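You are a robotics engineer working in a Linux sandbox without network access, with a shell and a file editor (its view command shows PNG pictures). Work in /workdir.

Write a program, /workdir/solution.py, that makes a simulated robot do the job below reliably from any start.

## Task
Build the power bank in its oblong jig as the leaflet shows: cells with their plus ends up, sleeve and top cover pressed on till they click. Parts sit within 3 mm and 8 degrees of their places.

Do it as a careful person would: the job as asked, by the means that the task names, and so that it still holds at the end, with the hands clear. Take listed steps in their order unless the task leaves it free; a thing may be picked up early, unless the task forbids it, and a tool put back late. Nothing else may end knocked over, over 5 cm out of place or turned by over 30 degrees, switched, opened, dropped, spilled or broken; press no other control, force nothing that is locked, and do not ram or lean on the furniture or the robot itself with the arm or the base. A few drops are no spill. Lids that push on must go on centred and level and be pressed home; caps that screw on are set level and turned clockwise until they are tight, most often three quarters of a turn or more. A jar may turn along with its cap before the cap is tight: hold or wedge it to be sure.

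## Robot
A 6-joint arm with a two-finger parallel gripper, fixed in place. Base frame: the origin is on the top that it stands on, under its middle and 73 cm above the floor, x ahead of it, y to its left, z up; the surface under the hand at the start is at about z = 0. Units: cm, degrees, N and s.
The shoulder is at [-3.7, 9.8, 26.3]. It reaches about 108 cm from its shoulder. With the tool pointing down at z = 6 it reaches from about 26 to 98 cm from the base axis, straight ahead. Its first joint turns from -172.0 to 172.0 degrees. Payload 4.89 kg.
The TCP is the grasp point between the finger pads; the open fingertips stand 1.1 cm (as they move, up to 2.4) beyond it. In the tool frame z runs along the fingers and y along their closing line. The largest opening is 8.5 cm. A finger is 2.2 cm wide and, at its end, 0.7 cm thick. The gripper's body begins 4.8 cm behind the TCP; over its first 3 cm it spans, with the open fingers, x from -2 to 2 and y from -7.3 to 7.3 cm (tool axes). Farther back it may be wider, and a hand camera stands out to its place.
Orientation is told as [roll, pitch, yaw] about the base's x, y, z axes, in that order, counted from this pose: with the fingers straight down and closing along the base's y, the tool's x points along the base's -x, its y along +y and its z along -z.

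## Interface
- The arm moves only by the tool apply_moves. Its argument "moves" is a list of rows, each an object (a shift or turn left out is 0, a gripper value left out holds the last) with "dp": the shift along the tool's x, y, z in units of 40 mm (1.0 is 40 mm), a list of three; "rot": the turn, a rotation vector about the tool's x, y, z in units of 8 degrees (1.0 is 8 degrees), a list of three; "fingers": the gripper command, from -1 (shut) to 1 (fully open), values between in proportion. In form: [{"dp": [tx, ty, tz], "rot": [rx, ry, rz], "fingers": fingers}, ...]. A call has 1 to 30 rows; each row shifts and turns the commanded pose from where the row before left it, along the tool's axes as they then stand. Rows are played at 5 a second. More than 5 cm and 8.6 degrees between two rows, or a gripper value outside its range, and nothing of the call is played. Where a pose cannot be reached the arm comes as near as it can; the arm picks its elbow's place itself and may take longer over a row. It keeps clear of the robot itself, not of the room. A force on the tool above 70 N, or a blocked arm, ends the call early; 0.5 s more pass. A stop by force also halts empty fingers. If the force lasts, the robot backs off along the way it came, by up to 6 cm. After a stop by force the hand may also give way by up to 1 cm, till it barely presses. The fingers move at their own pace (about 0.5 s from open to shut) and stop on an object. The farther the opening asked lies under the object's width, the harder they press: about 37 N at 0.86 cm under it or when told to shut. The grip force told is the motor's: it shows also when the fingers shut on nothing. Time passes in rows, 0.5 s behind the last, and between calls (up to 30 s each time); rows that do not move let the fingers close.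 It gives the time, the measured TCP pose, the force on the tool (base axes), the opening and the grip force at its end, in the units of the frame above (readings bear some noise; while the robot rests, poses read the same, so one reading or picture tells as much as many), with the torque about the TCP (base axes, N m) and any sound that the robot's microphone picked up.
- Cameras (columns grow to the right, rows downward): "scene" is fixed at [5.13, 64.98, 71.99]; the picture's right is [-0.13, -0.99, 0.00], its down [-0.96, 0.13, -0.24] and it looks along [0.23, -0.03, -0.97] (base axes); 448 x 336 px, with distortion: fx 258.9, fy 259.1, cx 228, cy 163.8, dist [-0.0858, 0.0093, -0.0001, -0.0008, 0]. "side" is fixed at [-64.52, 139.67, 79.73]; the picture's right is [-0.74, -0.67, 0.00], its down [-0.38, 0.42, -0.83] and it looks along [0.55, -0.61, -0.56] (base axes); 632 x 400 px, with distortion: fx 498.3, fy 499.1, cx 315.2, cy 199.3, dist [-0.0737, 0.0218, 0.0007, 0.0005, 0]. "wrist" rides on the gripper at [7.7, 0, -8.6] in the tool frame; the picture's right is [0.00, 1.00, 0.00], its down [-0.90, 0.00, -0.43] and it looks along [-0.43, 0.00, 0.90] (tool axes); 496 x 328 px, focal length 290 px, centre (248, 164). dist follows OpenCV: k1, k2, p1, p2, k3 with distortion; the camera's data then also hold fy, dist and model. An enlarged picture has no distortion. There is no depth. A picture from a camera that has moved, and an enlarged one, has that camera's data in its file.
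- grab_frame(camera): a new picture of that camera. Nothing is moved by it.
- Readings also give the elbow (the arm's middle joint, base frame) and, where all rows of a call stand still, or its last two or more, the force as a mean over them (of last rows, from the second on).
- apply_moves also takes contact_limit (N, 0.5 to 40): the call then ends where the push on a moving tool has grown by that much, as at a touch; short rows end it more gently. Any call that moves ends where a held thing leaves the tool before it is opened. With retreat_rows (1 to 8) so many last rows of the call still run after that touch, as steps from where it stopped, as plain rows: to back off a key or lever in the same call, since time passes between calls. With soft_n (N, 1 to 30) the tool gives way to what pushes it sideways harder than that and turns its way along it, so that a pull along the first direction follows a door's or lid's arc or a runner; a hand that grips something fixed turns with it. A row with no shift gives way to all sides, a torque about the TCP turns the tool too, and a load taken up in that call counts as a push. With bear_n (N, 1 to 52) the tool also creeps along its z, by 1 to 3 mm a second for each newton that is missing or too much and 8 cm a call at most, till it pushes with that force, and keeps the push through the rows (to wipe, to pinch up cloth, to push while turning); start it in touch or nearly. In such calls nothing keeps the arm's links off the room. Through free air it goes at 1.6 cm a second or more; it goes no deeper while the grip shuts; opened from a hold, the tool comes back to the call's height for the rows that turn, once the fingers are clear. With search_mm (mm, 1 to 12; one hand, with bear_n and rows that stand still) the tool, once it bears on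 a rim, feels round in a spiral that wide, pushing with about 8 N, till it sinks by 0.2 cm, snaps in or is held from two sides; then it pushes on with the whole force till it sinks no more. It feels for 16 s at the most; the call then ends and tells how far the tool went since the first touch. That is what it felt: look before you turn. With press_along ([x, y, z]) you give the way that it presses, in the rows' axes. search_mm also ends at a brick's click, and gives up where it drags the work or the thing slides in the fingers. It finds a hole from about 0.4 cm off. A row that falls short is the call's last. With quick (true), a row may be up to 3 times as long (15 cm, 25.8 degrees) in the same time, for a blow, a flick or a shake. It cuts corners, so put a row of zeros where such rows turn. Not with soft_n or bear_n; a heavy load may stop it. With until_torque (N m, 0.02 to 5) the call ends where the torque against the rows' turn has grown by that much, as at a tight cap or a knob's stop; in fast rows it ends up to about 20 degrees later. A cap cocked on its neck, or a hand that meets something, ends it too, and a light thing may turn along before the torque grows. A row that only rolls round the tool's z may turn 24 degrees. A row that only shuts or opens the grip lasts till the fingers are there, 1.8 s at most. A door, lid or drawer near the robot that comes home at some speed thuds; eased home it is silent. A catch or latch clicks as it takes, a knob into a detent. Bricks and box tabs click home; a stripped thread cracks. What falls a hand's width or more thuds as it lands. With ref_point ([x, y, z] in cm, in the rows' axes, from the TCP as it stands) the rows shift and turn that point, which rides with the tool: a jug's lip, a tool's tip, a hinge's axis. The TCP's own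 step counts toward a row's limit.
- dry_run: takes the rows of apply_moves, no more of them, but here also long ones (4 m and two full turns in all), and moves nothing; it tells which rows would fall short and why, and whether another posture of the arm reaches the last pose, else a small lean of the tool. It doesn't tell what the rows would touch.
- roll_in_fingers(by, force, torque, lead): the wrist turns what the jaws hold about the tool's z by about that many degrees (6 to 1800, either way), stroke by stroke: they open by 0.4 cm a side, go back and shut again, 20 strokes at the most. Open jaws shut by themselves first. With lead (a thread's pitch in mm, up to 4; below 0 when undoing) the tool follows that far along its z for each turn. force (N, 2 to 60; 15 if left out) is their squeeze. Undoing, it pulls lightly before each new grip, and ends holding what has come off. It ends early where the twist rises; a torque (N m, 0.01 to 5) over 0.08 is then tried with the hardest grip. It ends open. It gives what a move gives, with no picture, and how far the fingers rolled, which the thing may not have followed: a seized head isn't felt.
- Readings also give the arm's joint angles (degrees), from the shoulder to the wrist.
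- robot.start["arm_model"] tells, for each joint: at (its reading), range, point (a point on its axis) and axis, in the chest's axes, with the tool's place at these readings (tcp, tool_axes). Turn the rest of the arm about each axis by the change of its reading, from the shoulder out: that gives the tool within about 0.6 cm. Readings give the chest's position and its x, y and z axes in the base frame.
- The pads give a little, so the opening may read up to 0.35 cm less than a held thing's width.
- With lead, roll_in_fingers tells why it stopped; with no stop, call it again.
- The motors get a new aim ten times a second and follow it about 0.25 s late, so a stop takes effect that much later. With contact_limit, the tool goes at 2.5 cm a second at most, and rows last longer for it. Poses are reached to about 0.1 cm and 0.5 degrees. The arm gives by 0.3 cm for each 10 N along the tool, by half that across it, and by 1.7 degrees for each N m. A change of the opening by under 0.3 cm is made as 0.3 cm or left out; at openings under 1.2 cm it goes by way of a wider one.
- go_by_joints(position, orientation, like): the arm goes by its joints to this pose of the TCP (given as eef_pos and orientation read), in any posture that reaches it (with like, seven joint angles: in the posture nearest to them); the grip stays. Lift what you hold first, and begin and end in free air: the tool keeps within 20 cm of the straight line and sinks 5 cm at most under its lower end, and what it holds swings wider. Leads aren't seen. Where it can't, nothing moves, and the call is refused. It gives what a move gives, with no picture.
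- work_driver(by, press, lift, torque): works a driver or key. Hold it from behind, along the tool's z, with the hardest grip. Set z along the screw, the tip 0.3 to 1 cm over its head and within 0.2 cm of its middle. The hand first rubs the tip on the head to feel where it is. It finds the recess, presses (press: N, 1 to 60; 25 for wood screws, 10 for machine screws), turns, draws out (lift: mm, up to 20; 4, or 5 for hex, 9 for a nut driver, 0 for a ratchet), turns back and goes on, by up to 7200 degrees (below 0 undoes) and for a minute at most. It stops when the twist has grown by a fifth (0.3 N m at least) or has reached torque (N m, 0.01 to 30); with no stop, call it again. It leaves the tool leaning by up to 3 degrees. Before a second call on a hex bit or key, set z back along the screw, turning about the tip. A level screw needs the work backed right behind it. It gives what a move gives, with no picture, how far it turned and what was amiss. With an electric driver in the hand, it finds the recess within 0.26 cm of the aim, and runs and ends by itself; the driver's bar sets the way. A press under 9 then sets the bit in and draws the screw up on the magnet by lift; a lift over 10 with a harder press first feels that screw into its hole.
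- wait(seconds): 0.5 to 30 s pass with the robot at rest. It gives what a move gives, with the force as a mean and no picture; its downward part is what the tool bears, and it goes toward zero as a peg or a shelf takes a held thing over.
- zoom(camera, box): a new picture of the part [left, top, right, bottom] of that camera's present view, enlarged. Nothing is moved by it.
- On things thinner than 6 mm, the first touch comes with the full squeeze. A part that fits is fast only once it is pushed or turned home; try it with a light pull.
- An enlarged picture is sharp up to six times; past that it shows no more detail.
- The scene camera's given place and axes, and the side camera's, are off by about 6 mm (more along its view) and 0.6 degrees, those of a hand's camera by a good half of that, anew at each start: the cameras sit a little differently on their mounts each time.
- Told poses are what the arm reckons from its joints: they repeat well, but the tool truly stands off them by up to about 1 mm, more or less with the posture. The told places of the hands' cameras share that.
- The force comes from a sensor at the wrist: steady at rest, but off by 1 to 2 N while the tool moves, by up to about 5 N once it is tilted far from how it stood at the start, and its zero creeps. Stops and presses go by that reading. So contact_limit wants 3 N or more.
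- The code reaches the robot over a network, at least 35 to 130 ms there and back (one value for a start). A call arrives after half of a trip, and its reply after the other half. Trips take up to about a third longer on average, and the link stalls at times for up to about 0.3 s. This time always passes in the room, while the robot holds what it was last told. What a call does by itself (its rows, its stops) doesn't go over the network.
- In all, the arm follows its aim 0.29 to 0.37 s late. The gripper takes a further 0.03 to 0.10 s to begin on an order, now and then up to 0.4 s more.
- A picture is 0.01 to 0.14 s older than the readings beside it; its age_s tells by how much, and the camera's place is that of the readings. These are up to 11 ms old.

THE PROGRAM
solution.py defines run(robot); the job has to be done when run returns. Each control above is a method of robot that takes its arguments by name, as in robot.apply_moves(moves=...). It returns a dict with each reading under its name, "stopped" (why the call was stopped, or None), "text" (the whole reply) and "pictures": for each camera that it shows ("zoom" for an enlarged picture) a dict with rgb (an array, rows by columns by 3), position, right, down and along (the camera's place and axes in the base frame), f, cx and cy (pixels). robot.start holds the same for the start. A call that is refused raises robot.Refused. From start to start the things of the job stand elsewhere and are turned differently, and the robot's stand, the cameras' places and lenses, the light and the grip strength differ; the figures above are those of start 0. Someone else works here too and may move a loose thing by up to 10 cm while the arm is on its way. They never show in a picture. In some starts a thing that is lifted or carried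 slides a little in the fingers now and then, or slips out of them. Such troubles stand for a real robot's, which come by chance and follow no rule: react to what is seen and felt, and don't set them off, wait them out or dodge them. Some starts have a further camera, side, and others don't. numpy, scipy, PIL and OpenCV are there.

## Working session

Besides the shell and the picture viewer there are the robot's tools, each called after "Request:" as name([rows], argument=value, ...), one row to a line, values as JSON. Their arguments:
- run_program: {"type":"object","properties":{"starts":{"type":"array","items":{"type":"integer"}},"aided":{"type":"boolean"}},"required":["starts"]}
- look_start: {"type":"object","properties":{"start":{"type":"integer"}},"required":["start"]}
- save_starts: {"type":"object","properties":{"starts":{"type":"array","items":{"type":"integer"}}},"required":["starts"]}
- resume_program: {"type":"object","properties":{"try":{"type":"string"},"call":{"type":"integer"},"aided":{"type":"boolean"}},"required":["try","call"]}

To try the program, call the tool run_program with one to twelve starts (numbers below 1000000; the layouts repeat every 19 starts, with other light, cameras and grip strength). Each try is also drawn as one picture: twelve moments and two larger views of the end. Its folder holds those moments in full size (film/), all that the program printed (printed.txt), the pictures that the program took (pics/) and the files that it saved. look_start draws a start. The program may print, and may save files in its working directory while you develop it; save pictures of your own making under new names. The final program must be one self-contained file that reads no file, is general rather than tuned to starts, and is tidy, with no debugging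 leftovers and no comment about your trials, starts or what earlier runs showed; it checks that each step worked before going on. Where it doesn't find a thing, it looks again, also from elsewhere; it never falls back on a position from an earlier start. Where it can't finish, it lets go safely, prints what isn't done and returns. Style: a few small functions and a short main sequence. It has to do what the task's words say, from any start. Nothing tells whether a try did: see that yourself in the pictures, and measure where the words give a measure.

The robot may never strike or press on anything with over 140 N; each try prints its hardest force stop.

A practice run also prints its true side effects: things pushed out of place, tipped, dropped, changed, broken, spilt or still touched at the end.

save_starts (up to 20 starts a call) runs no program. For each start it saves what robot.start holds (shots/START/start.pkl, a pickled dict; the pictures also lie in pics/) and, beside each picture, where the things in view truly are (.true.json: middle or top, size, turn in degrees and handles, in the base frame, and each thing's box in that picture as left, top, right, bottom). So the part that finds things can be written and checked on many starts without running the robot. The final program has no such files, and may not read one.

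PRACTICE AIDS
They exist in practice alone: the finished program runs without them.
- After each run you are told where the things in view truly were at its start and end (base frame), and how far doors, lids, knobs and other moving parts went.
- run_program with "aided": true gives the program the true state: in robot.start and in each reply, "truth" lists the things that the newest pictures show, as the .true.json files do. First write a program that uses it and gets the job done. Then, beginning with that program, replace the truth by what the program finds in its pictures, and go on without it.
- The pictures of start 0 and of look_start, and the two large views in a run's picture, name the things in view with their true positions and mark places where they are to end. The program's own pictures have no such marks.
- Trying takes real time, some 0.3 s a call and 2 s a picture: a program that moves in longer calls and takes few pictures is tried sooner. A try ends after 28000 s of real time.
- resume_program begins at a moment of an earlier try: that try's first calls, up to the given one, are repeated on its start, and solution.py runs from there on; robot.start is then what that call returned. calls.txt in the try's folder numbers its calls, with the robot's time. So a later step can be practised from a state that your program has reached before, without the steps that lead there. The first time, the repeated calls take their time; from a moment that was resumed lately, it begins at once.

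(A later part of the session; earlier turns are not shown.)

```bash
cd /workdir; ls -la . src dev tools runs; cat src/a_geometry.py; cat src/d_arm.py
```

```text
.:
total 52
drwxr-xr-x 10 agent agent 4096 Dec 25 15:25 .
drwxr-xr-x 22 root  root  4096 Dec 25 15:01 ..
drwxr-xr-x  2 agent agent 4096 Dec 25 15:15 dev
drwxr-xr-x  2 agent agent 4096 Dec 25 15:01 pics
drwxr-xr-x  7 agent agent 4096 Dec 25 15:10 runs
drwxr-xr-x 59 agent agent 4096 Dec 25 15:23 shots
-rw-r--r--  1 agent agent 5363 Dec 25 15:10 solution.py
drwxr-xr-x  2 agent agent 4096 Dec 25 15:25 src
drwxr-xr-x  3 agent agent 4096 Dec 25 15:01 start0
drwxr-xr-x  2 agent agent 4096 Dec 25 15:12 tmp
drwxr-xr-x  2 agent agent 4096 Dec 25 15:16 tools

dev:
total 24
drwxr-xr-x  2 agent agent 4096 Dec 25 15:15 .
drwxr-xr-x 10 agent agent 4096 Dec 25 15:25 ..
-rw-r--r--  1 agent agent 4506 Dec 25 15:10 base.py
-rw-r--r--  1 agent agent 6152 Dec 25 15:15 vis.py

runs:
total 28
drwxr-xr-x  7 agent agent 4096 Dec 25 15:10 .
drwxr-xr-x 10 agent agent 4096 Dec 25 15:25 ..
drwxr-xr-x  4 agent agent 4096 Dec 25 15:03 002_start0
drwxr-xr-x  3 agent agent 4096 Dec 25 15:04 003_start9
drwxr-xr-x  4 agent agent 4096 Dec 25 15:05 004_start0
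drwxr-xr-x  4 agent agent 4096 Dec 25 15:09 005_start0
drwxr-xr-x  4 agent agent 4096 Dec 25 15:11 006_start12

src:
total 20
drwxr-xr-x  2 agent agent 4096 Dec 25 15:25 .
drwxr-xr-x 10 agent agent 4096 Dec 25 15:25 ..
-rw-r--r--  1 agent agent 3447 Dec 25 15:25 a_geometry.py
-rw-r--r--  1 agent agent 5728 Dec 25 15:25 d_arm.py

tools:
total 36
drwxr-xr-x  2 agent agent 4096 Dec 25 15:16 .
drwxr-xr-x 10 agent agent 4096 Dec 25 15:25 ..
-rw-r--r--  1 agent agent 2460 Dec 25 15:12 cal.py
-rw-r--r--  1 agent agent 4311 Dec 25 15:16 dims.py
-rw-r--r--  1 agent agent  624 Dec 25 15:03 mont.py
-rw-r--r--  1 agent agent  543 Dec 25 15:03 ov.py
-rw-r--r--  1 agent agent  427 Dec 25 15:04 ov2.py
-rw-r--r--  1 agent agent  828 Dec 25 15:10 ov3.py
"""Builds the power bank in its jig. Units: cm, degrees, N; poses are 4 x 4 matrices."""
import itertools
from collections import namedtuple

import cv2
import numpy as np
from numpy.linalg import inv, norm
from scipy.optimize import least_squares
from scipy.spatial.transform import Rotation


class Trouble(Exception):
    """A step has not worked."""


# ------------------------------------------------------------------ geometry

def pose(at=(0, 0, 0), yaw=0, pitch=0, roll=0):
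    T = np.eye(4)
    T[:3, :3] = Rotation.from_euler('xyz', [roll, pitch, yaw], degrees=True).as_matrix()
    T[:3, 3] = at
    return T


def twist(d):
    """The pose for a shift d[:3] and a rotation vector d[3:]."""
    T = pose(d[:3])
    T[:3, :3] = Rotation.from_rotvec(d[3:], degrees=True).as_matrix()
    return T


def between(A, B):
    """The shift and rotation vector, in A's axes, that lead from A to B."""
    D = inv(A) @ B
    return np.r_[D[:3, 3], Rotation.from_matrix(D[:3, :3]).as_rotvec(degrees=True)]


def apply(T, X):
    return X @ T[:3, :3].T + T[:3, 3]


def raised(T, by):
    return pose((0, 0, by)) @ T


def heading(v):
    return np.degrees(np.arctan2(v[1], v[0]))


def angle(u, v):
    return np.degrees(np.arccos(np.clip(np.dot(u, v) / norm(u) / norm(v), -1, 1)))


Solid = namedtuple('Solid', 'x y half_x half_y radius low high')


def box(length, width, low, high, radius=0.03, x=0, y=0):
    """An upright prism with rounded corners; with low == high, a mark on a face."""
    return Solid(x, y, length / 2, width / 2, radius, low, high)


def rod(diameter, low, high, x=0, y=0):
    return box(diameter, diameter, low, high, diameter / 2, x, y)


def distance(solids, X):
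    """Signed distance of points from the nearest of some solids."""
    nearest = np.inf
    for s in solids:
        u = abs(X[..., 0] - s.x) - s.half_x + s.radius
        v = abs(X[..., 1] - s.y) - s.half_y + s.radius
        side = np.hypot(u.clip(0), v.clip(0)) + np.maximum(u, v).clip(None, 0) - s.radius
        end = np.maximum(s.low - X[..., 2], X[..., 2] - s.high)
        nearest = np.minimum(nearest, np.hypot(side.clip(0), end.clip(0)) + np.maximum(side, end).clip(None, 0))
    return nearest


def outline(s):
    """Points round a solid, with their outward normals."""
    turn = np.radians(np.arange(1, 360, 2))
    normals = np.c_[np.cos(turn), np.sin(turn)]
    return np.sign(normals) * [s.half_x - s.radius, s.half_y - s.radius] + s.radius * normals + [s.x, s.y], normals


def rim(s, z, step):
    """Evenly spaced points round a solid at a height, with their tangents."""
    P = outline(s)[0]
    P = np.r_[P, P[:1]]
    way = np.r_[0, np.cumsum(norm(np.diff(P, axis=0), axis=1))]
    at = np.linspace(0, way[-1], max(12, int(way[-1] / step)), endpoint=False) + 0.03
    a, b = (np.c_[np.interp(t, way, P[:, 0]), np.interp(t, way, P[:, 1]), np.full(len(t), z)] for t in (at, at + 0.01))
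    return a, (b - a) / 0.01


def skin(solids, step=0.5):
    """Points all over some solids."""
    points = []
    for s in (s for s in solids if s.high > s.low):
        points += [rim(s, z, step)[0] for z in np.linspace(s.low, s.high, 2 + int((s.high - s.low) / step / 2))]
        inner = np.mgrid[-s.half_x + step:s.half_x - step:2 * step, -s.half_y + step:s.half_y - step:2 * step]
        points += [np.c_[inner.reshape(2, -1).T + [s.x, s.y], np.full(inner[0].size, z)] for z in (s.low, s.high)]
    return np.concatenate(points)


# ------------------------------------------------------------------ the arm

SHOULDER = np.array([6, 0, 26.3])
UPPER_ARM, FOREARM, WRIST_SIDE, WRIST_OUT, HAND = 42.5, 39.2, 13.4, 10.0, 24.2
JOINT_RANGE = np.array([[-168, 168], [-90, 110], [7, 158], [-62, 268], [25, 155], [-173, 173]])
UP = np.array([0, 0, 1.0])
DOWN = pose(pitch=180)
CAMERA = pose((7.7, 0, -8.6), pitch=-25.6) @ pose(yaw=90)
OPEN = 8.5


def joints(T):
    """The joint angles for a tool pose, elbow up, or None where it is out of reach."""
    wrist = T[:3, 3] - HAND * T[:3, 2] - SHOULDER
    if np.hypot(*wrist[:2]) < 2 * WRIST_SIDE:
        return None
    base = np.arctan2(wrist[1], wrist[0]) - np.arcsin(WRIST_SIDE / np.hypot(*wrist[:2]))
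    ahead, left = np.array([[np.cos(base), np.sin(base), 0], [-np.sin(base), np.cos(base), 0]])
    out = np.cross(T[:3, 2], left)
    out /= norm(out) + 1e-12
    r, h = (wrist - WRIST_OUT * out) @ ahead, wrist[2] - WRIST_OUT * out[2]
    bend = np.arccos(np.clip((r * r + h * h - UPPER_ARM ** 2 - FOREARM ** 2) / (2 * UPPER_ARM * FOREARM), -1, 1))
    lift = np.arctan2(r, h) - np.arctan2(FOREARM * np.sin(bend), UPPER_ARM + FOREARM * np.cos(bend))
    q = np.degrees([base, lift, bend, lift + bend + np.arctan2(out[2], out @ ahead),
                    np.arccos(T[:3, 2] @ left), np.arctan2(T[:3, 1] @ out, -T[:3, 0] @ out)])
    return q if np.all((q > JOINT_RANGE[:, 0]) & (q < JOINT_RANGE[:, 1])) else None


def links(q):
    """The tool pose at some joint angles, and the arm's centre line from elbow to gripper."""
    elbow = pose(SHOULDER, q[0], q[1]) @ pose((0, 0, UPPER_ARM), pitch=q[2])
    wrist = elbow @ pose((0, 0, FOREARM), pitch=-q[3])
    T = wrist @ pose((WRIST_OUT, WRIST_SIDE, 0), roll=90 - q[4]) @ DOWN @ pose((0, 0, HAND), q[5])
    return T, np.array([elbow[:3, 3], wrist[:3, 3], apply(wrist, np.array([0, WRIST_SIDE, 0])),
                        apply(T, -HAND * UP), apply(T, -12 * UP)])


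def tip(opening):
    """How far the fingertips stand beyond the TCP."""
    return np.sqrt(5.75 ** 2 - (opening / 2 - 0.57) ** 2) - 3.3


def fingers(opening):
    end = tip(opening)
    return [box(2.2, thick, end - back, end - front, y=side * (opening + thick) / 2)
            for side in (-1, 1) for thick, back, front in ((0.75, 1.9, 0), (1.4, 4.5, 1.9))]


def hand(opening):
    """Solids in the tool frame that enclose the gripper and its camera."""
    end = tip(opening)
    knuckles = [box(3.2, 3.2, -6, end - 4.2, y=side * (opening / 2 + 1.6)) for side in (-1, 1)]
    return fingers(opening) + knuckles + [box(4, 14.6, -9.5, -4.8), box(8, 8, -14, -7, 3), box(8, 5, -13.5, -7, x=7)]


class Arm:
    """Moves the tool; `aim` is the commanded pose and `T` the measured one."""

    def __init__(self, robot):
        self.robot = robot
        self.read(robot.start)
        self.aim = self.T

    def read(self, reply):
        roll, pitch, yaw = reply['orientation']
        self.T = pose(reply['eef_pos'], yaw, pitch, roll) @ DOWN
        self.q = np.delete(reply['joint angles'], 2)
        self.opening, self.force, self.text = reply['grip_width'], np.array(reply['ft_force']), reply['text']
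        return reply['stopped']

    def play(self, poses, **options):
        """Goes through poses, one to a row. Tells whether it has got to the last."""
        for first in range(0, len(poses), 30):
            batch = poses[first:first + 30]
            steps = [between(A, B) for A, B in zip([self.aim] + batch, batch)]
            rows = [{'dp': (d[:3] / 4).tolist(), 'rot': (d[3:] / 8).tolist()} for d in steps]
            stopped = self.read(self.robot.apply_moves(moves=rows, **options))
            self.aim = self.T if stopped else batch[-1]
            if stopped:
                log('   stop:', stopped)
                return False
        return True

    def line(self, goal, step=2.0, **options):
        d = between(self.aim, goal)
        count = int(max(norm(d[:3]) / step, norm(d[3:]) / 6)) + 1
        return self.play([self.aim @ twist(d * k / count) for k in range(1, count + 1)], **options)

    def settle(self, goal):
        """Reaches a pose closely, ending with a step too big for the arm's dead band."""
        for _ in range(2):
            d = between(self.aim, goal)
            count = int(max(norm(d[:3]) / 1.5, norm(d[3:]) / 5)) + 1
            way = [raised(self.aim @ twist(d * k / count), 0.3) @ pose(yaw=1.5) for k in range(1, count + 1)]
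            self.play(way + [goal, goal])
            self.aim, miss = self.T, between(goal, self.T)
            if norm(miss[:3]) < 0.05 and norm(miss[3:]) < 0.25:
                return

    def grip(self, opening):
        self.read(self.robot.apply_moves(moves=[{'fingers': float(np.clip(2 * opening / OPEN - 1, -1, 1))}]))

    def rest(self):
        self.read(self.robot.wait(seconds=0.5))


def sweep(stops):
    """Joint angles along a way through some postures, near enough together for one row each."""
    way = []
    for a, b in zip(stops, stops[1:]):
        probes = [links(q)[0] for q in np.linspace(a, b, 9)]
        steps = np.array([between(A, B) for A, B in zip(probes, probes[1:])])
        count = int(8 * max(norm(steps[:, :3], axis=1).max() / 3, norm(steps[:, 3:], axis=1).max() / 7,
                            abs(b - a).max() / 64)) + 1
        way += list(np.linspace(a, b, count + 1)[1:])
    return way


def above(T, height):
    """A posture with the tool at least so high over T, drawn in as far as the reach asks."""
    inward = np.r_[SHOULDER[:2] - T[:2, 3], 0]
    for share in np.r_[0:0.4:0.02, -0.02:-0.4:-0.02]:
        q = joints(pose(share * inward) @ raised(T, max(0, height - T[2, 3])))
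        if q is not None:
            return q
    return None
```

```bash
cd /workdir; cat dev/vis.py; cat tools/cal.py; cat solution.py; cat shots/0/pics/*scene.true.json | head -c 6000
```

```text
import numpy as np, cv2
from scipy.spatial.transform import Rotation as Rot
from scipy.optimize import least_squares

def pose(p=(0, 0, 0), yaw=0.0, pitch=0.0, roll=0.0):
    T = np.eye(4)
    T[:3, :3] = Rot.from_euler('xyz', [roll, pitch, yaw], degrees=True).as_matrix()
    T[:3, 3] = p
    return T
def twist(d):
    T = pose(d[:3]); T[:3, :3] = Rot.from_rotvec(d[3:], degrees=True).as_matrix(); return T
def apply(T, X): return X @ T[:3, :3].T + T[:3, 3]
inv = np.linalg.inv
def yaw_of(T): return np.degrees(np.arctan2(T[1, 0], T[0, 0]))
def box(w, d, z0, z1, r=0.05, x=0, y=0): return (x, y, w / 2, d / 2, r, z0, z1)
def rod(d, z0, z1, x=0, y=0): return box(d, d, z0, z1, d / 2, x, y)
def distance(solid, X):
    x, y, a, b, r, z0, z1 = solid
    u, v = abs(X[..., 0] - x) - a + r, abs(X[..., 1] - y) - b + r
    side = np.hypot(np.maximum(u, 0), np.maximum(v, 0)) + np.minimum(np.maximum(u, v), 0) - r
    end = np.maximum(z0 - X[..., 2], X[..., 2] - z1)
    return np.hypot(np.maximum(side, 0), np.maximum(end, 0)) + np.minimum(np.maximum(side, end), 0)
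def outline(solid, n=360):
    x, y, a, b, r = solid[:5]
    t = np.radians(np.arange(n) + 0.5) * 360 / n
    N = np.c_[np.cos(t), np.sin(t)]
    return np.sign(N) * [a - r, b - r] + r * N + [x, y], N
def rim(solid, z, step):
    P = outline(solid)[0]; P = np.r_[P, P[:1]]
    s = np.r_[0, np.cumsum(np.linalg.norm(np.diff(P, axis=0), axis=1))]
    t = np.linspace(0, s[-1], max(12, int(s[-1] / step)), endpoint=False) + 0.03
    a, b = (np.c_[np.interp(u, s, P[:, 0]), np.interp(u, s, P[:, 1]), np.full(len(t), z)] for u in (t, t + 0.01))
    return a, (b - a) / 0.01
def hidden(solids, X, eye):
    way = eye - X; way /= np.linalg.norm(way, axis=1, keepdims=True)
    path = X[:, None] + way[:, None] * np.geomspace(0.08, 12, 50)[:, None]
    return np.any([distance(s, path).min(1) < -0.015 for s in solids], axis=0)
def edges(solids, eye, step=0.2):
    out = []
    for k, s in enumerate(solids):
        parts = [rim(s, z, step) for z in {s[5], s[6]}]
        P, N = outline(s)
        facing = ((eye[:2] - P) * N).sum(1) > 0
        z = np.arange(s[5] + step / 2, s[6], step)
        for p in P[facing != np.roll(facing, 1)]:
            parts.append((np.c_[np.tile(p, (len(z), 1)), z], np.tile([0, 0, 1.0], (len(z), 1))))
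        out += [(a, b, np.full(len(a), k)) for a, b in parts]
    X, D, K = (np.concatenate(c) for c in zip(*out))
    keep = ~hidden(solids, X, eye)
    return X[keep], D[keep], K[keep]
class View:
    def __init__(self, pic, mount=np.zeros(6)):
        self.rgb = pic['rgb']
        self.img = cv2.GaussianBlur(np.log(pic['rgb'].astype(np.float32) + 25), (0, 0), 0.8)
        self.told = pose(pic['position'])
        self.told[:3, :3] = Rot.from_matrix(np.array([pic['right'], pic['down'], pic['along']]).T).as_matrix()
        self.T = self.told @ twist(mount)
        self.f, self.centre = pic['f'], np.array([pic['cx'], pic['cy']]) - 0.5
    def project(self, X, T=None):
        q = apply(inv(self.T if T is None else T), X)
        return q[..., :2] / q[..., 2:] * self.f + self.centre
    def sample(self, uv, img=None):
        uv = uv.astype(np.float32)
        return cv2.remap(self.img if img is None else img, uv[..., 0], uv[..., 1], cv2.INTER_LINEAR, borderMode=cv2.BORDER_REPLICATE)
def probe(view, solids, T, reach):
    X, D, K = edges(solids, apply(inv(T), view.T[:3, 3]))
    uv = view.project(apply(T, X))
    ok = ((uv > 3) & (uv < np.array(view.img.shape[1::-1]) - 4)).all(1)
    X, D, K, uv = X[ok], D[ok], K[ok], uv[ok]
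    t = view.project(apply(T, X + 0.01 * D)) - uv; t /= np.linalg.norm(t, axis=1, keepdims=True)
    n = t[:, ::-1] * [1, -1]
    s = np.arange(-reach - 1, reach + 2)
    prof = sum(view.sample(uv[:, None] + n[:, None] * s[:, None] + k * t[:, None]) for k in (-3,-1.5, 0, 1.5,3)) / 5
    g = np.linalg.norm(prof[:, 2:] - prof[:, :-2], axis=2)
    J = np.stack([((view.project(apply(T @ twist(d), X)) - uv) * n).sum(1) * 100 for d in np.eye(6) / 100], 1)
    return X, uv, n, g, J, K
def peaks(g, width):
    reach = g.shape[1] // 2
    s = np.arange(1 - reach, reach)
    top = (g[:, 1:-1] >= g[:, :-2]) & (g[:, 1:-1] > g[:, 2:]) & (g[:, 1:-1] > 0.04)
    merit = top * np.sqrt(g[:, 1:-1]) * np.exp(-0.5 * (s / width) ** 2)
    k = merit.argmax(1); i = np.arange(len(g))
    a, b, c = g[i, k], g[i, k + 1], g[i, k + 2]
    return s[k] + 0.5 * (a - c) / np.minimum(a - 2 * b + c, -1e-9), np.where(merit[i, k] > 1e-3, b / (b + 0.1), 0)
def fit(solids, views, T0, spread):
    rng = np.random.default_rng(0); spread = np.array(spread, float); d = np.zeros(6)
    for reach, scale in ((40, 1), (16, 0.3)):
        P = [probe(v, solids, T0 @ twist(d), reach) for v in views]
        g, J = (np.concatenate([p[k] for p in P]) for k in (3, 4))
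        g = g / (g + 0.1); m, sd = np.zeros(6), spread * scale
        for blur in np.array([3, 2.5,2, 1.5, 1, 1]):
            G = cv2.GaussianBlur(g, (0, 1), blur); tries = m + rng.normal(size=(1500, 6)) * sd
            k = np.clip(np.rint(J @ tries.T).astype(int) + reach, 0, 2 * reach)
            best = tries[np.argsort(-np.take_along_axis(G, k, 1).mean(0))[:25]]
            m, sd = best[:5].mean(0), best.std(0) * 1.3
        d = d + m
    for width in (2.5, 1.5, 1.2, 1.2):
        P = [probe(v, solids, T0 @ twist(d), 6) for v in views]
        g, J = (np.concatenate([p[k] for p in P]) for k in (3, 4))
        off, w = peaks(g, width); w = w / (1 + (off / width) ** 2) ** 2
        free = spread > 0; A = J[:, free]; prior = np.diag(spread[free] ** -2.0)
        d[free] += np.linalg.solve(A.T @ (A * w[:, None]) + prior, A.T @ (w * off) - prior @ d[free])
    return T0 @ twist(d), float(np.mean((abs(off) < 1.5) & (w > 0)))
def draw(view, solids, T, k=2):
    im = cv2.resize((255*(view.rgb[:, :, ::-1]/255.)**.75).astype(np.uint8), None, fx=k, fy=k, interpolation=cv2.INTER_CUBIC)
    X, uv, n, g, J, K = probe(view, solids, T, 6); off, w = peaks(g, 1.2)
    for p, o, ww in zip(uv, off, w):
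        cv2.circle(im, tuple(np.rint(((p + .5) * k - .5)*16).astype(int)), 16, (0, 255, 0) if ww > 0 and abs(o) < 1.5 else (0, 0, 255), -1, cv2.LINE_AA, 4)
    return im
import pickle, numpy as np, cv2
from scipy.optimize import least_squares
from scipy.spatial.transform import Rotation as Rot
def camof(pic,d=np.zeros(6)):
    A=np.array([pic['right'],pic['down'],pic['along']]).T
    U,_,V=np.linalg.svd(A); A=U@V
    return pic['position']+A@d[:3], A@Rot.from_rotvec(d[3:],degrees=True).as_matrix()
def proj(pic,X,d=np.zeros(6)):
    c,A=camof(pic,d); q=(np.asarray(X)-c)@A
    return q[...,:2]/q[...,2:]*pic['f']+[pic['cx'],pic['cy']]
def back(pic,uv,z,d=np.zeros(6)):
    c,A=camof(pic,d); uv=np.asarray(uv,float)
    r=np.concatenate([(uv-[pic['cx'],pic['cy']])/pic['f'],np.ones(uv.shape[:-1]+(1,))],-1)@A.T
    return c+r*((z-c[2])/r[...,2:])
def screws(pic):
    g=cv2.GaussianBlur(pic['rgb'].astype(np.float32).mean(2),(0,0),0.7)
    bg=cv2.morphologyEx(g,cv2.MORPH_CLOSE,cv2.getStructuringElement(cv2.MORPH_ELLIPSE,(27,27)))
    m=(g<0.55*bg).astype(np.uint8); n,l,st,ce=cv2.connectedComponentsWithStats(m); out=[]
    for i in range(1,n):
        x,y,w,h,a=st[i]
        if 60<a<400 and a>0.68*w*h and 0.6<w/h<1.6 and x>2 and y>2 and x+w<493 and y+h<325:
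            mm=cv2.dilate((l==i).astype(np.uint8),np.ones((5,5)))>0
            lo=np.median(g[l==i]); hi=np.median(bg[l==i]); wt=np.clip((0.9*hi-g)/(0.9*hi-1.3*lo),0,1)*mm
            yy,xx=np.mgrid[:g.shape[0],:g.shape[1]]; out.append([(wt*xx).sum()/wt.sum()+.5,(wt*yy).sum()/wt.sum()+.5])
    return np.array(out)
def calib(L,c0,verbose=True):
    obs=[]
    for e in L:
        if e['tag']!='jig': continue
        for uv in screws(e['pic']):
            X=back(e['pic'],uv,1.0); r=X[:2]-c0
            if 5<np.hypot(*r)<7.8: obs.append((e['pic'],uv,int(r[0]>0)*2+int(r[1]>0),X))
    X0=np.array([np.median([o[3] for o in obs if o[2]==k],0) for k in range(4)])
    def res(x): return np.concatenate([(proj(p,x[6:].reshape(4,3)[k],x[:6])-uv)/p['f']*np.linalg.norm(p['position']-X0[k]) for p,uv,k,_ in obs])
    s=least_squares(res,np.r_[np.zeros(6),X0.ravel()],loss='soft_l1',f_scale=0.02)
    if verbose:
        print(len(obs),np.round(s.x[:6],3),'rms',s.fun.std(),'sd',np.round(np.sqrt(np.diag(np.linalg.inv(s.jac.T@s.jac)))*s.fun.std(),3)[:9]); print(np.round(s.x[6:].reshape(4,3),3))
    return s.x[:6],s.x[6:].reshape(4,3),s
if __name__=='__main__':
    L=pickle.load(open('runs/006_start12/log.pkl','rb'))
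    d,X,s=calib(L,[68.1,14.5]); print(np.round(s.fun.reshape(-1,2)*10,2).tolist())
    print(L[0]['pic']['f'],L[0]['pic']['cx'],L[0]['pic']['cy'])
import time, pickle
import numpy as np, cv2
from scipy.spatial.transform import Rotation as Rot
R0=np.diag([-1.,1,-1])
def Rof(o): return Rot.from_euler('xyz',o,degrees=True).as_matrix()@R0
def Oof(R): return Rot.from_matrix(R@R0).as_euler('xyz',degrees=True)
def Rz(a): return Rot.from_euler('z',a,degrees=True).as_matrix()
def Ry(a): return Rot.from_euler('y',a,degrees=True).as_matrix()
def Rx(a): return Rot.from_euler('x',a,degrees=True).as_matrix()
def down(yaw,lean=0): return Rz(yaw)@Ry(-lean)@R0
class Arm:
    def __init__(s,robot):
        s.r=robot; s.take(robot.start); s.log=[]
    def take(s,r):
        s.last=r; s.p=np.array(r['eef_pos']); s.R=Rof(r['orientation']); return r
    def rows(s,p,R,step=4.0,rstep=8.0,p0=None,Ra=None):
        p0=s.p if p0 is None else p0; Ra=s.R if Ra is None else Ra
        rv=Rot.from_matrix(Ra.T@R).as_rotvec(degrees=True)
        n=max(1,int(np.ceil(max(np.linalg.norm(p-p0)/step,np.linalg.norm(rv)/rstep))))
        out=[]
        for i in range(n):
            Ri=Ra@Rot.from_rotvec(rv*i/n,degrees=True).as_matrix()
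            out.append({'dp':(Ri.T@(p-p0)/n/4).tolist(),'rot':(rv/n/8).tolist()})
        return out
    def move(s,p,R=None,step=4.0,fingers=None,**kw):
        R=s.R if R is None else R; p=np.array(p,float)
        rows=s.rows(p,R,step)
        if fingers is not None: rows[0]['fingers']=fingers
        while rows:
            r=s.take(s.r.apply_moves(moves=rows[:30],**kw)); rows=rows[30:]
            if r['stopped']: print('stopped',r['stopped']); break
        return r
    def grip(s,w):
        return s.take(s.r.apply_moves(moves=[{'fingers':float(np.clip(w/4.25-1,-1,1))}]))
    def jump(s,p,R):
        return s.take(s.r.go_by_joints(position=list(map(float,p)),orientation=Oof(R).tolist(),like=s.last['joint angles']))
    def cam(s):
        a=np.radians(25.6)
        return s.p+s.R@[7.7,0,-8.6], s.R@np.array([[0,1,0],[-np.cos(a),0,-np.sin(a)],[-np.sin(a),0,np.cos(a)]]).T
    def shot(s,target,size,tag=''):
        c,A=s.cam(); q=(np.array(target)-c)@A; u=248+289.7*q[0]/q[2]; v=164+289.7*q[1]/q[2]; h=289.7*size/2/q[2]; w=h*496/328
        box=[max(0,u-w),max(0,v-h),min(496,u+w),min(328,v+h)]
        r=s.r.zoom(camera='wrist',box=[int(round(b)) for b in box]); pic=r['pictures']['zoom']
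        s.log.append(dict(tag=tag,pic=pic,p=s.p.copy(),R=s.R.copy(),j=s.last['joint angles'],w=s.last['grip_width']))
        return pic
    def view(s,target,yaw,dist,lean=0,jump=True):
        R=down(yaw,lean); a=np.radians(25.6)
        p=np.array(target)-R@(np.array([7.7,0,-8.6])+dist*np.array([-np.sin(a),0,np.cos(a)]))
        return s.jump(p,R) if jump else s.move(p,R)
    def save(s,name='log.pkl'): pickle.dump(s.log,open(name,'wb'))
def ik(p,R):
    z=R[:,2]; W=p-24.2*z-[6,0,26.3]; rho=np.hypot(W[0],W[1])
    if rho<14: return None
    q1=np.arctan2(W[1],W[0])-np.arcsin(13.4/rho)
    e=np.array([np.cos(q1),np.sin(q1),0]); n=np.array([-np.sin(q1),np.cos(q1),0])
    a=np.cross(z,n); a/=np.linalg.norm(a); P=W-10*a; r,h=P@e,P[2]
    c=(r*r+h*h-42.5**2-39.2**2)/(2*42.5*39.2)
    if abs(c)>1: return None
    q3=np.arccos(c); q2=np.arctan2(r,h)-np.arctan2(39.2*np.sin(q3),42.5+39.2*c)
    q4=q2+q3+np.arctan2(a[2],a@e); q5=np.arccos(z@n); y0=np.cross(a,z)
    q6=np.arctan2(R[:,1]@np.cross(z,y0),R[:,1]@y0)
    return np.degrees([q1,q2,0,q3,q4,q5,q6])
def settle(s,p,R,n=3):
    for i in range(n):
        rv=Rot.from_matrix(s.R.T@R).as_rotvec(degrees=True); d=s.R.T@(p-s.p)
        print('   res',np.round(p-s.p,2),np.round(rv,1))
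        w=np.array([0,0,1.5]); Rm=s.R@Rot.from_rotvec(rv+w,degrees=True).as_matrix(); pm=p-R[:,2]*.3
        s.take(s.r.apply_moves(moves=s.rows(pm,Rm)+s.rows(p,R,p0=pm,Ra=Rm)+[{}]))
    print('   res',np.round(p-s.p,2),np.round(Rot.from_matrix(s.R.T@R).as_rotvec(degrees=True),1))
def viewpose(target,yaw,dist,lean=0):
    R=down(yaw,lean); a=np.radians(25.6)
    return np.array(target)-R@(np.array([7.7,0,-8.6])+dist*np.array([-np.sin(a),0,np.cos(a)])),R
def look(a,target,yaw,dist,lean,size,tag):
    p,R=viewpose(target,yaw,dist,lean); q=ik(p,R)
    if q is None or abs(q[6])>172 or q[3]<5 or q[3]>160: print('skip',tag,yaw); return
    try: a.take(a.r.go_by_joints(position=p.tolist(),orientation=Oof(R).tolist(),like=q.tolist()))
    except a.r.Refused as e: print('refused',tag,yaw,e,q); return
    if np.abs(np.array(a.last['joint angles'])-q).max()>1.5: print('IK',np.round(q,1),a.last['joint angles'])
    a.take(a.r.wait(seconds=0.5))
    return a.shot(target,size,tag)
def run(robot):
    a=Arm(robot)
    a.move(a.p+[0,0,10]); a.jump([68,17,30],down(0))
    for p,R in [([68,17,20],down(0)),([60,10,15],down(50,10))]:
        a.jump(p,R); settle(a,np.array(p,float),R)
    for yaw in (-135,-90,-45,0,45,90,135):
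        for dist,lean in ((24,-10),(34,10)):
            look(a,[68,17,1],yaw,dist,lean,14,'jig')
    T={}
    for t in robot.start['truth']: T.setdefault(t['name'],t)
    for n,size in [('black bottom cap',9),('black top cover',9),('green converter board',8),('blue contact plate',8),('orange cell spacer',8),('teal case sleeve',13),('yellow cell spacer',8),('red push cap',4),('green round cell',9)]:
        c=np.array(T[n]['centre']); y=T[n]['yaw']; print(n,c,y)
        for yaw in ((y+90)%180-90,(y+180)%180-90):
            look(a,c,yaw,24,-25,size,n)
            look(a,c,yaw,32,25,size*.7,n)
    a.save()
{"time_s": 0.0, "things": [{"name": "black bottom cap", "centre": [24.3, 56.6, 0.9], "size": [7.5, 5.4, 1.8], "yaw": -168.0, "tilt": 0, "foot_top_z": [0.0, 1.8], "box": [235, 139, 261, 169]}, {"name": "yellow cell spacer", "centre": [-2.7, 95.9, 1.1], "size": [6.6, 4.5, 2.2], "yaw": -141.0, "tilt": 0, "foot_top_z": [0.0, 2.2], "box": [96, 255, 129, 288]}, {"name": "green round cell", "centre": [1.3, 87.6, 3.3], "size": [1.8, 1.8, 6.5], "yaw": 132.0, "tilt": 0, "foot_top_z": [0.0, 6.5], "box": [132, 248, 148, 258]}, {"name": "green round cell", "centre": [22.5, 75.6, 3.3], "size": [1.8, 1.8, 6.5], "yaw": -137.0, "tilt": 0, "foot_top_z": [0.0, 6.5], "box": [174, 160, 184, 172]}, {"name": "green round cell", "centre": [28.7, 94.7, 3.3], "size": [1.8, 1.8, 6.5], "yaw": -94.0, "tilt": 0, "foot_top_z": [0.0, 6.5], "box": [101, 146, 117, 158]}, {"name": "green round cell", "centre": [7.1, 81.8, 3.3], "size": [1.8, 1.8, 6.5], "yaw": 154.0, "tilt": 0, "foot_top_z": [0.0, 6.5], "box": [154, 224, 167, 231]}, {"name": "green round cell", "centre": [16.8, 52.0, 3.3], "size": [1.8, 1.8, 6.5], "yaw": -45.0, "tilt": 0, "foot_top_z": [0.0, 6.5], "box": [264, 170, 274, 181]}, {"name": "green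 round cell", "centre": [-2.6, 84.4, 3.3], "size": [1.8, 1.8, 6.5], "yaw": -177.0, "tilt": 0, "foot_top_z": [0.0, 6.5], "box": [146, 261, 161, 273]}, {"name": "orange cell spacer", "centre": [13.2, 28.9, 1.4], "size": [6.6, 4.5, 2.7], "yaw": 1.0, "tilt": 0, "foot_top_z": [0.0, 2.7], "box": [339, 167, 361, 193]}, {"name": "blue contact plate", "centre": [1.5, 42.0, 1.2], "size": [6.2, 4.1, 0.4], "yaw": -90.0, "tilt": 0, "foot_top_z": [1.0, 1.4], "box": [300, 219, 327, 238]}, {"name": "green converter board", "centre": [0.7, 74.9, 1.1], "size": [6.2, 4.1, 2.2], "yaw": 145.0, "tilt": 0, "foot_top_z": [0.0, 2.2], "box": [179, 234, 204, 262]}, {"name": "red push cap", "centre": [9.4, 94.8, 1.0], "size": [1.3, 1.3, 2.0], "yaw": 53.0, "tilt": 0, "foot_top_z": [0.0, 2.0], "box": [111, 221, 119, 226]}, {"name": "white torch lens", "centre": [28.9, 41.8, 0.9], "size": [1.3, 1.3, 1.8], "yaw": 176.0, "tilt": 0, "foot_top_z": [0.0, 1.8]}, {"name": "teal case sleeve", "centre": [-4.5, 50.1, 2.7], "size": [7.5, 5.4, 8.2], "yaw": 170.0, "tilt": 90, "foot_top_z": [0.0, 5.4], "box": [271, 240, 309, 274]}, {"name": "black top cover", "centre": [5.7, 53.2, 0.6], "size": [7.5, 5.4, 1.1], "yaw": 113.0, "tilt": 0, "foot_top_z": [0.0, 1.1], "box": [253, 203, 287, 234]}, {"name": "yellow current meter", "centre": [28.0, 19.7, 5.6], "size": [11.5, 13.9, 11.2], "yaw": -90.0, "tilt": 0, "foot_top_z": [0.0, 11.2], "box": [343, 87, 413, 152]}]}
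```

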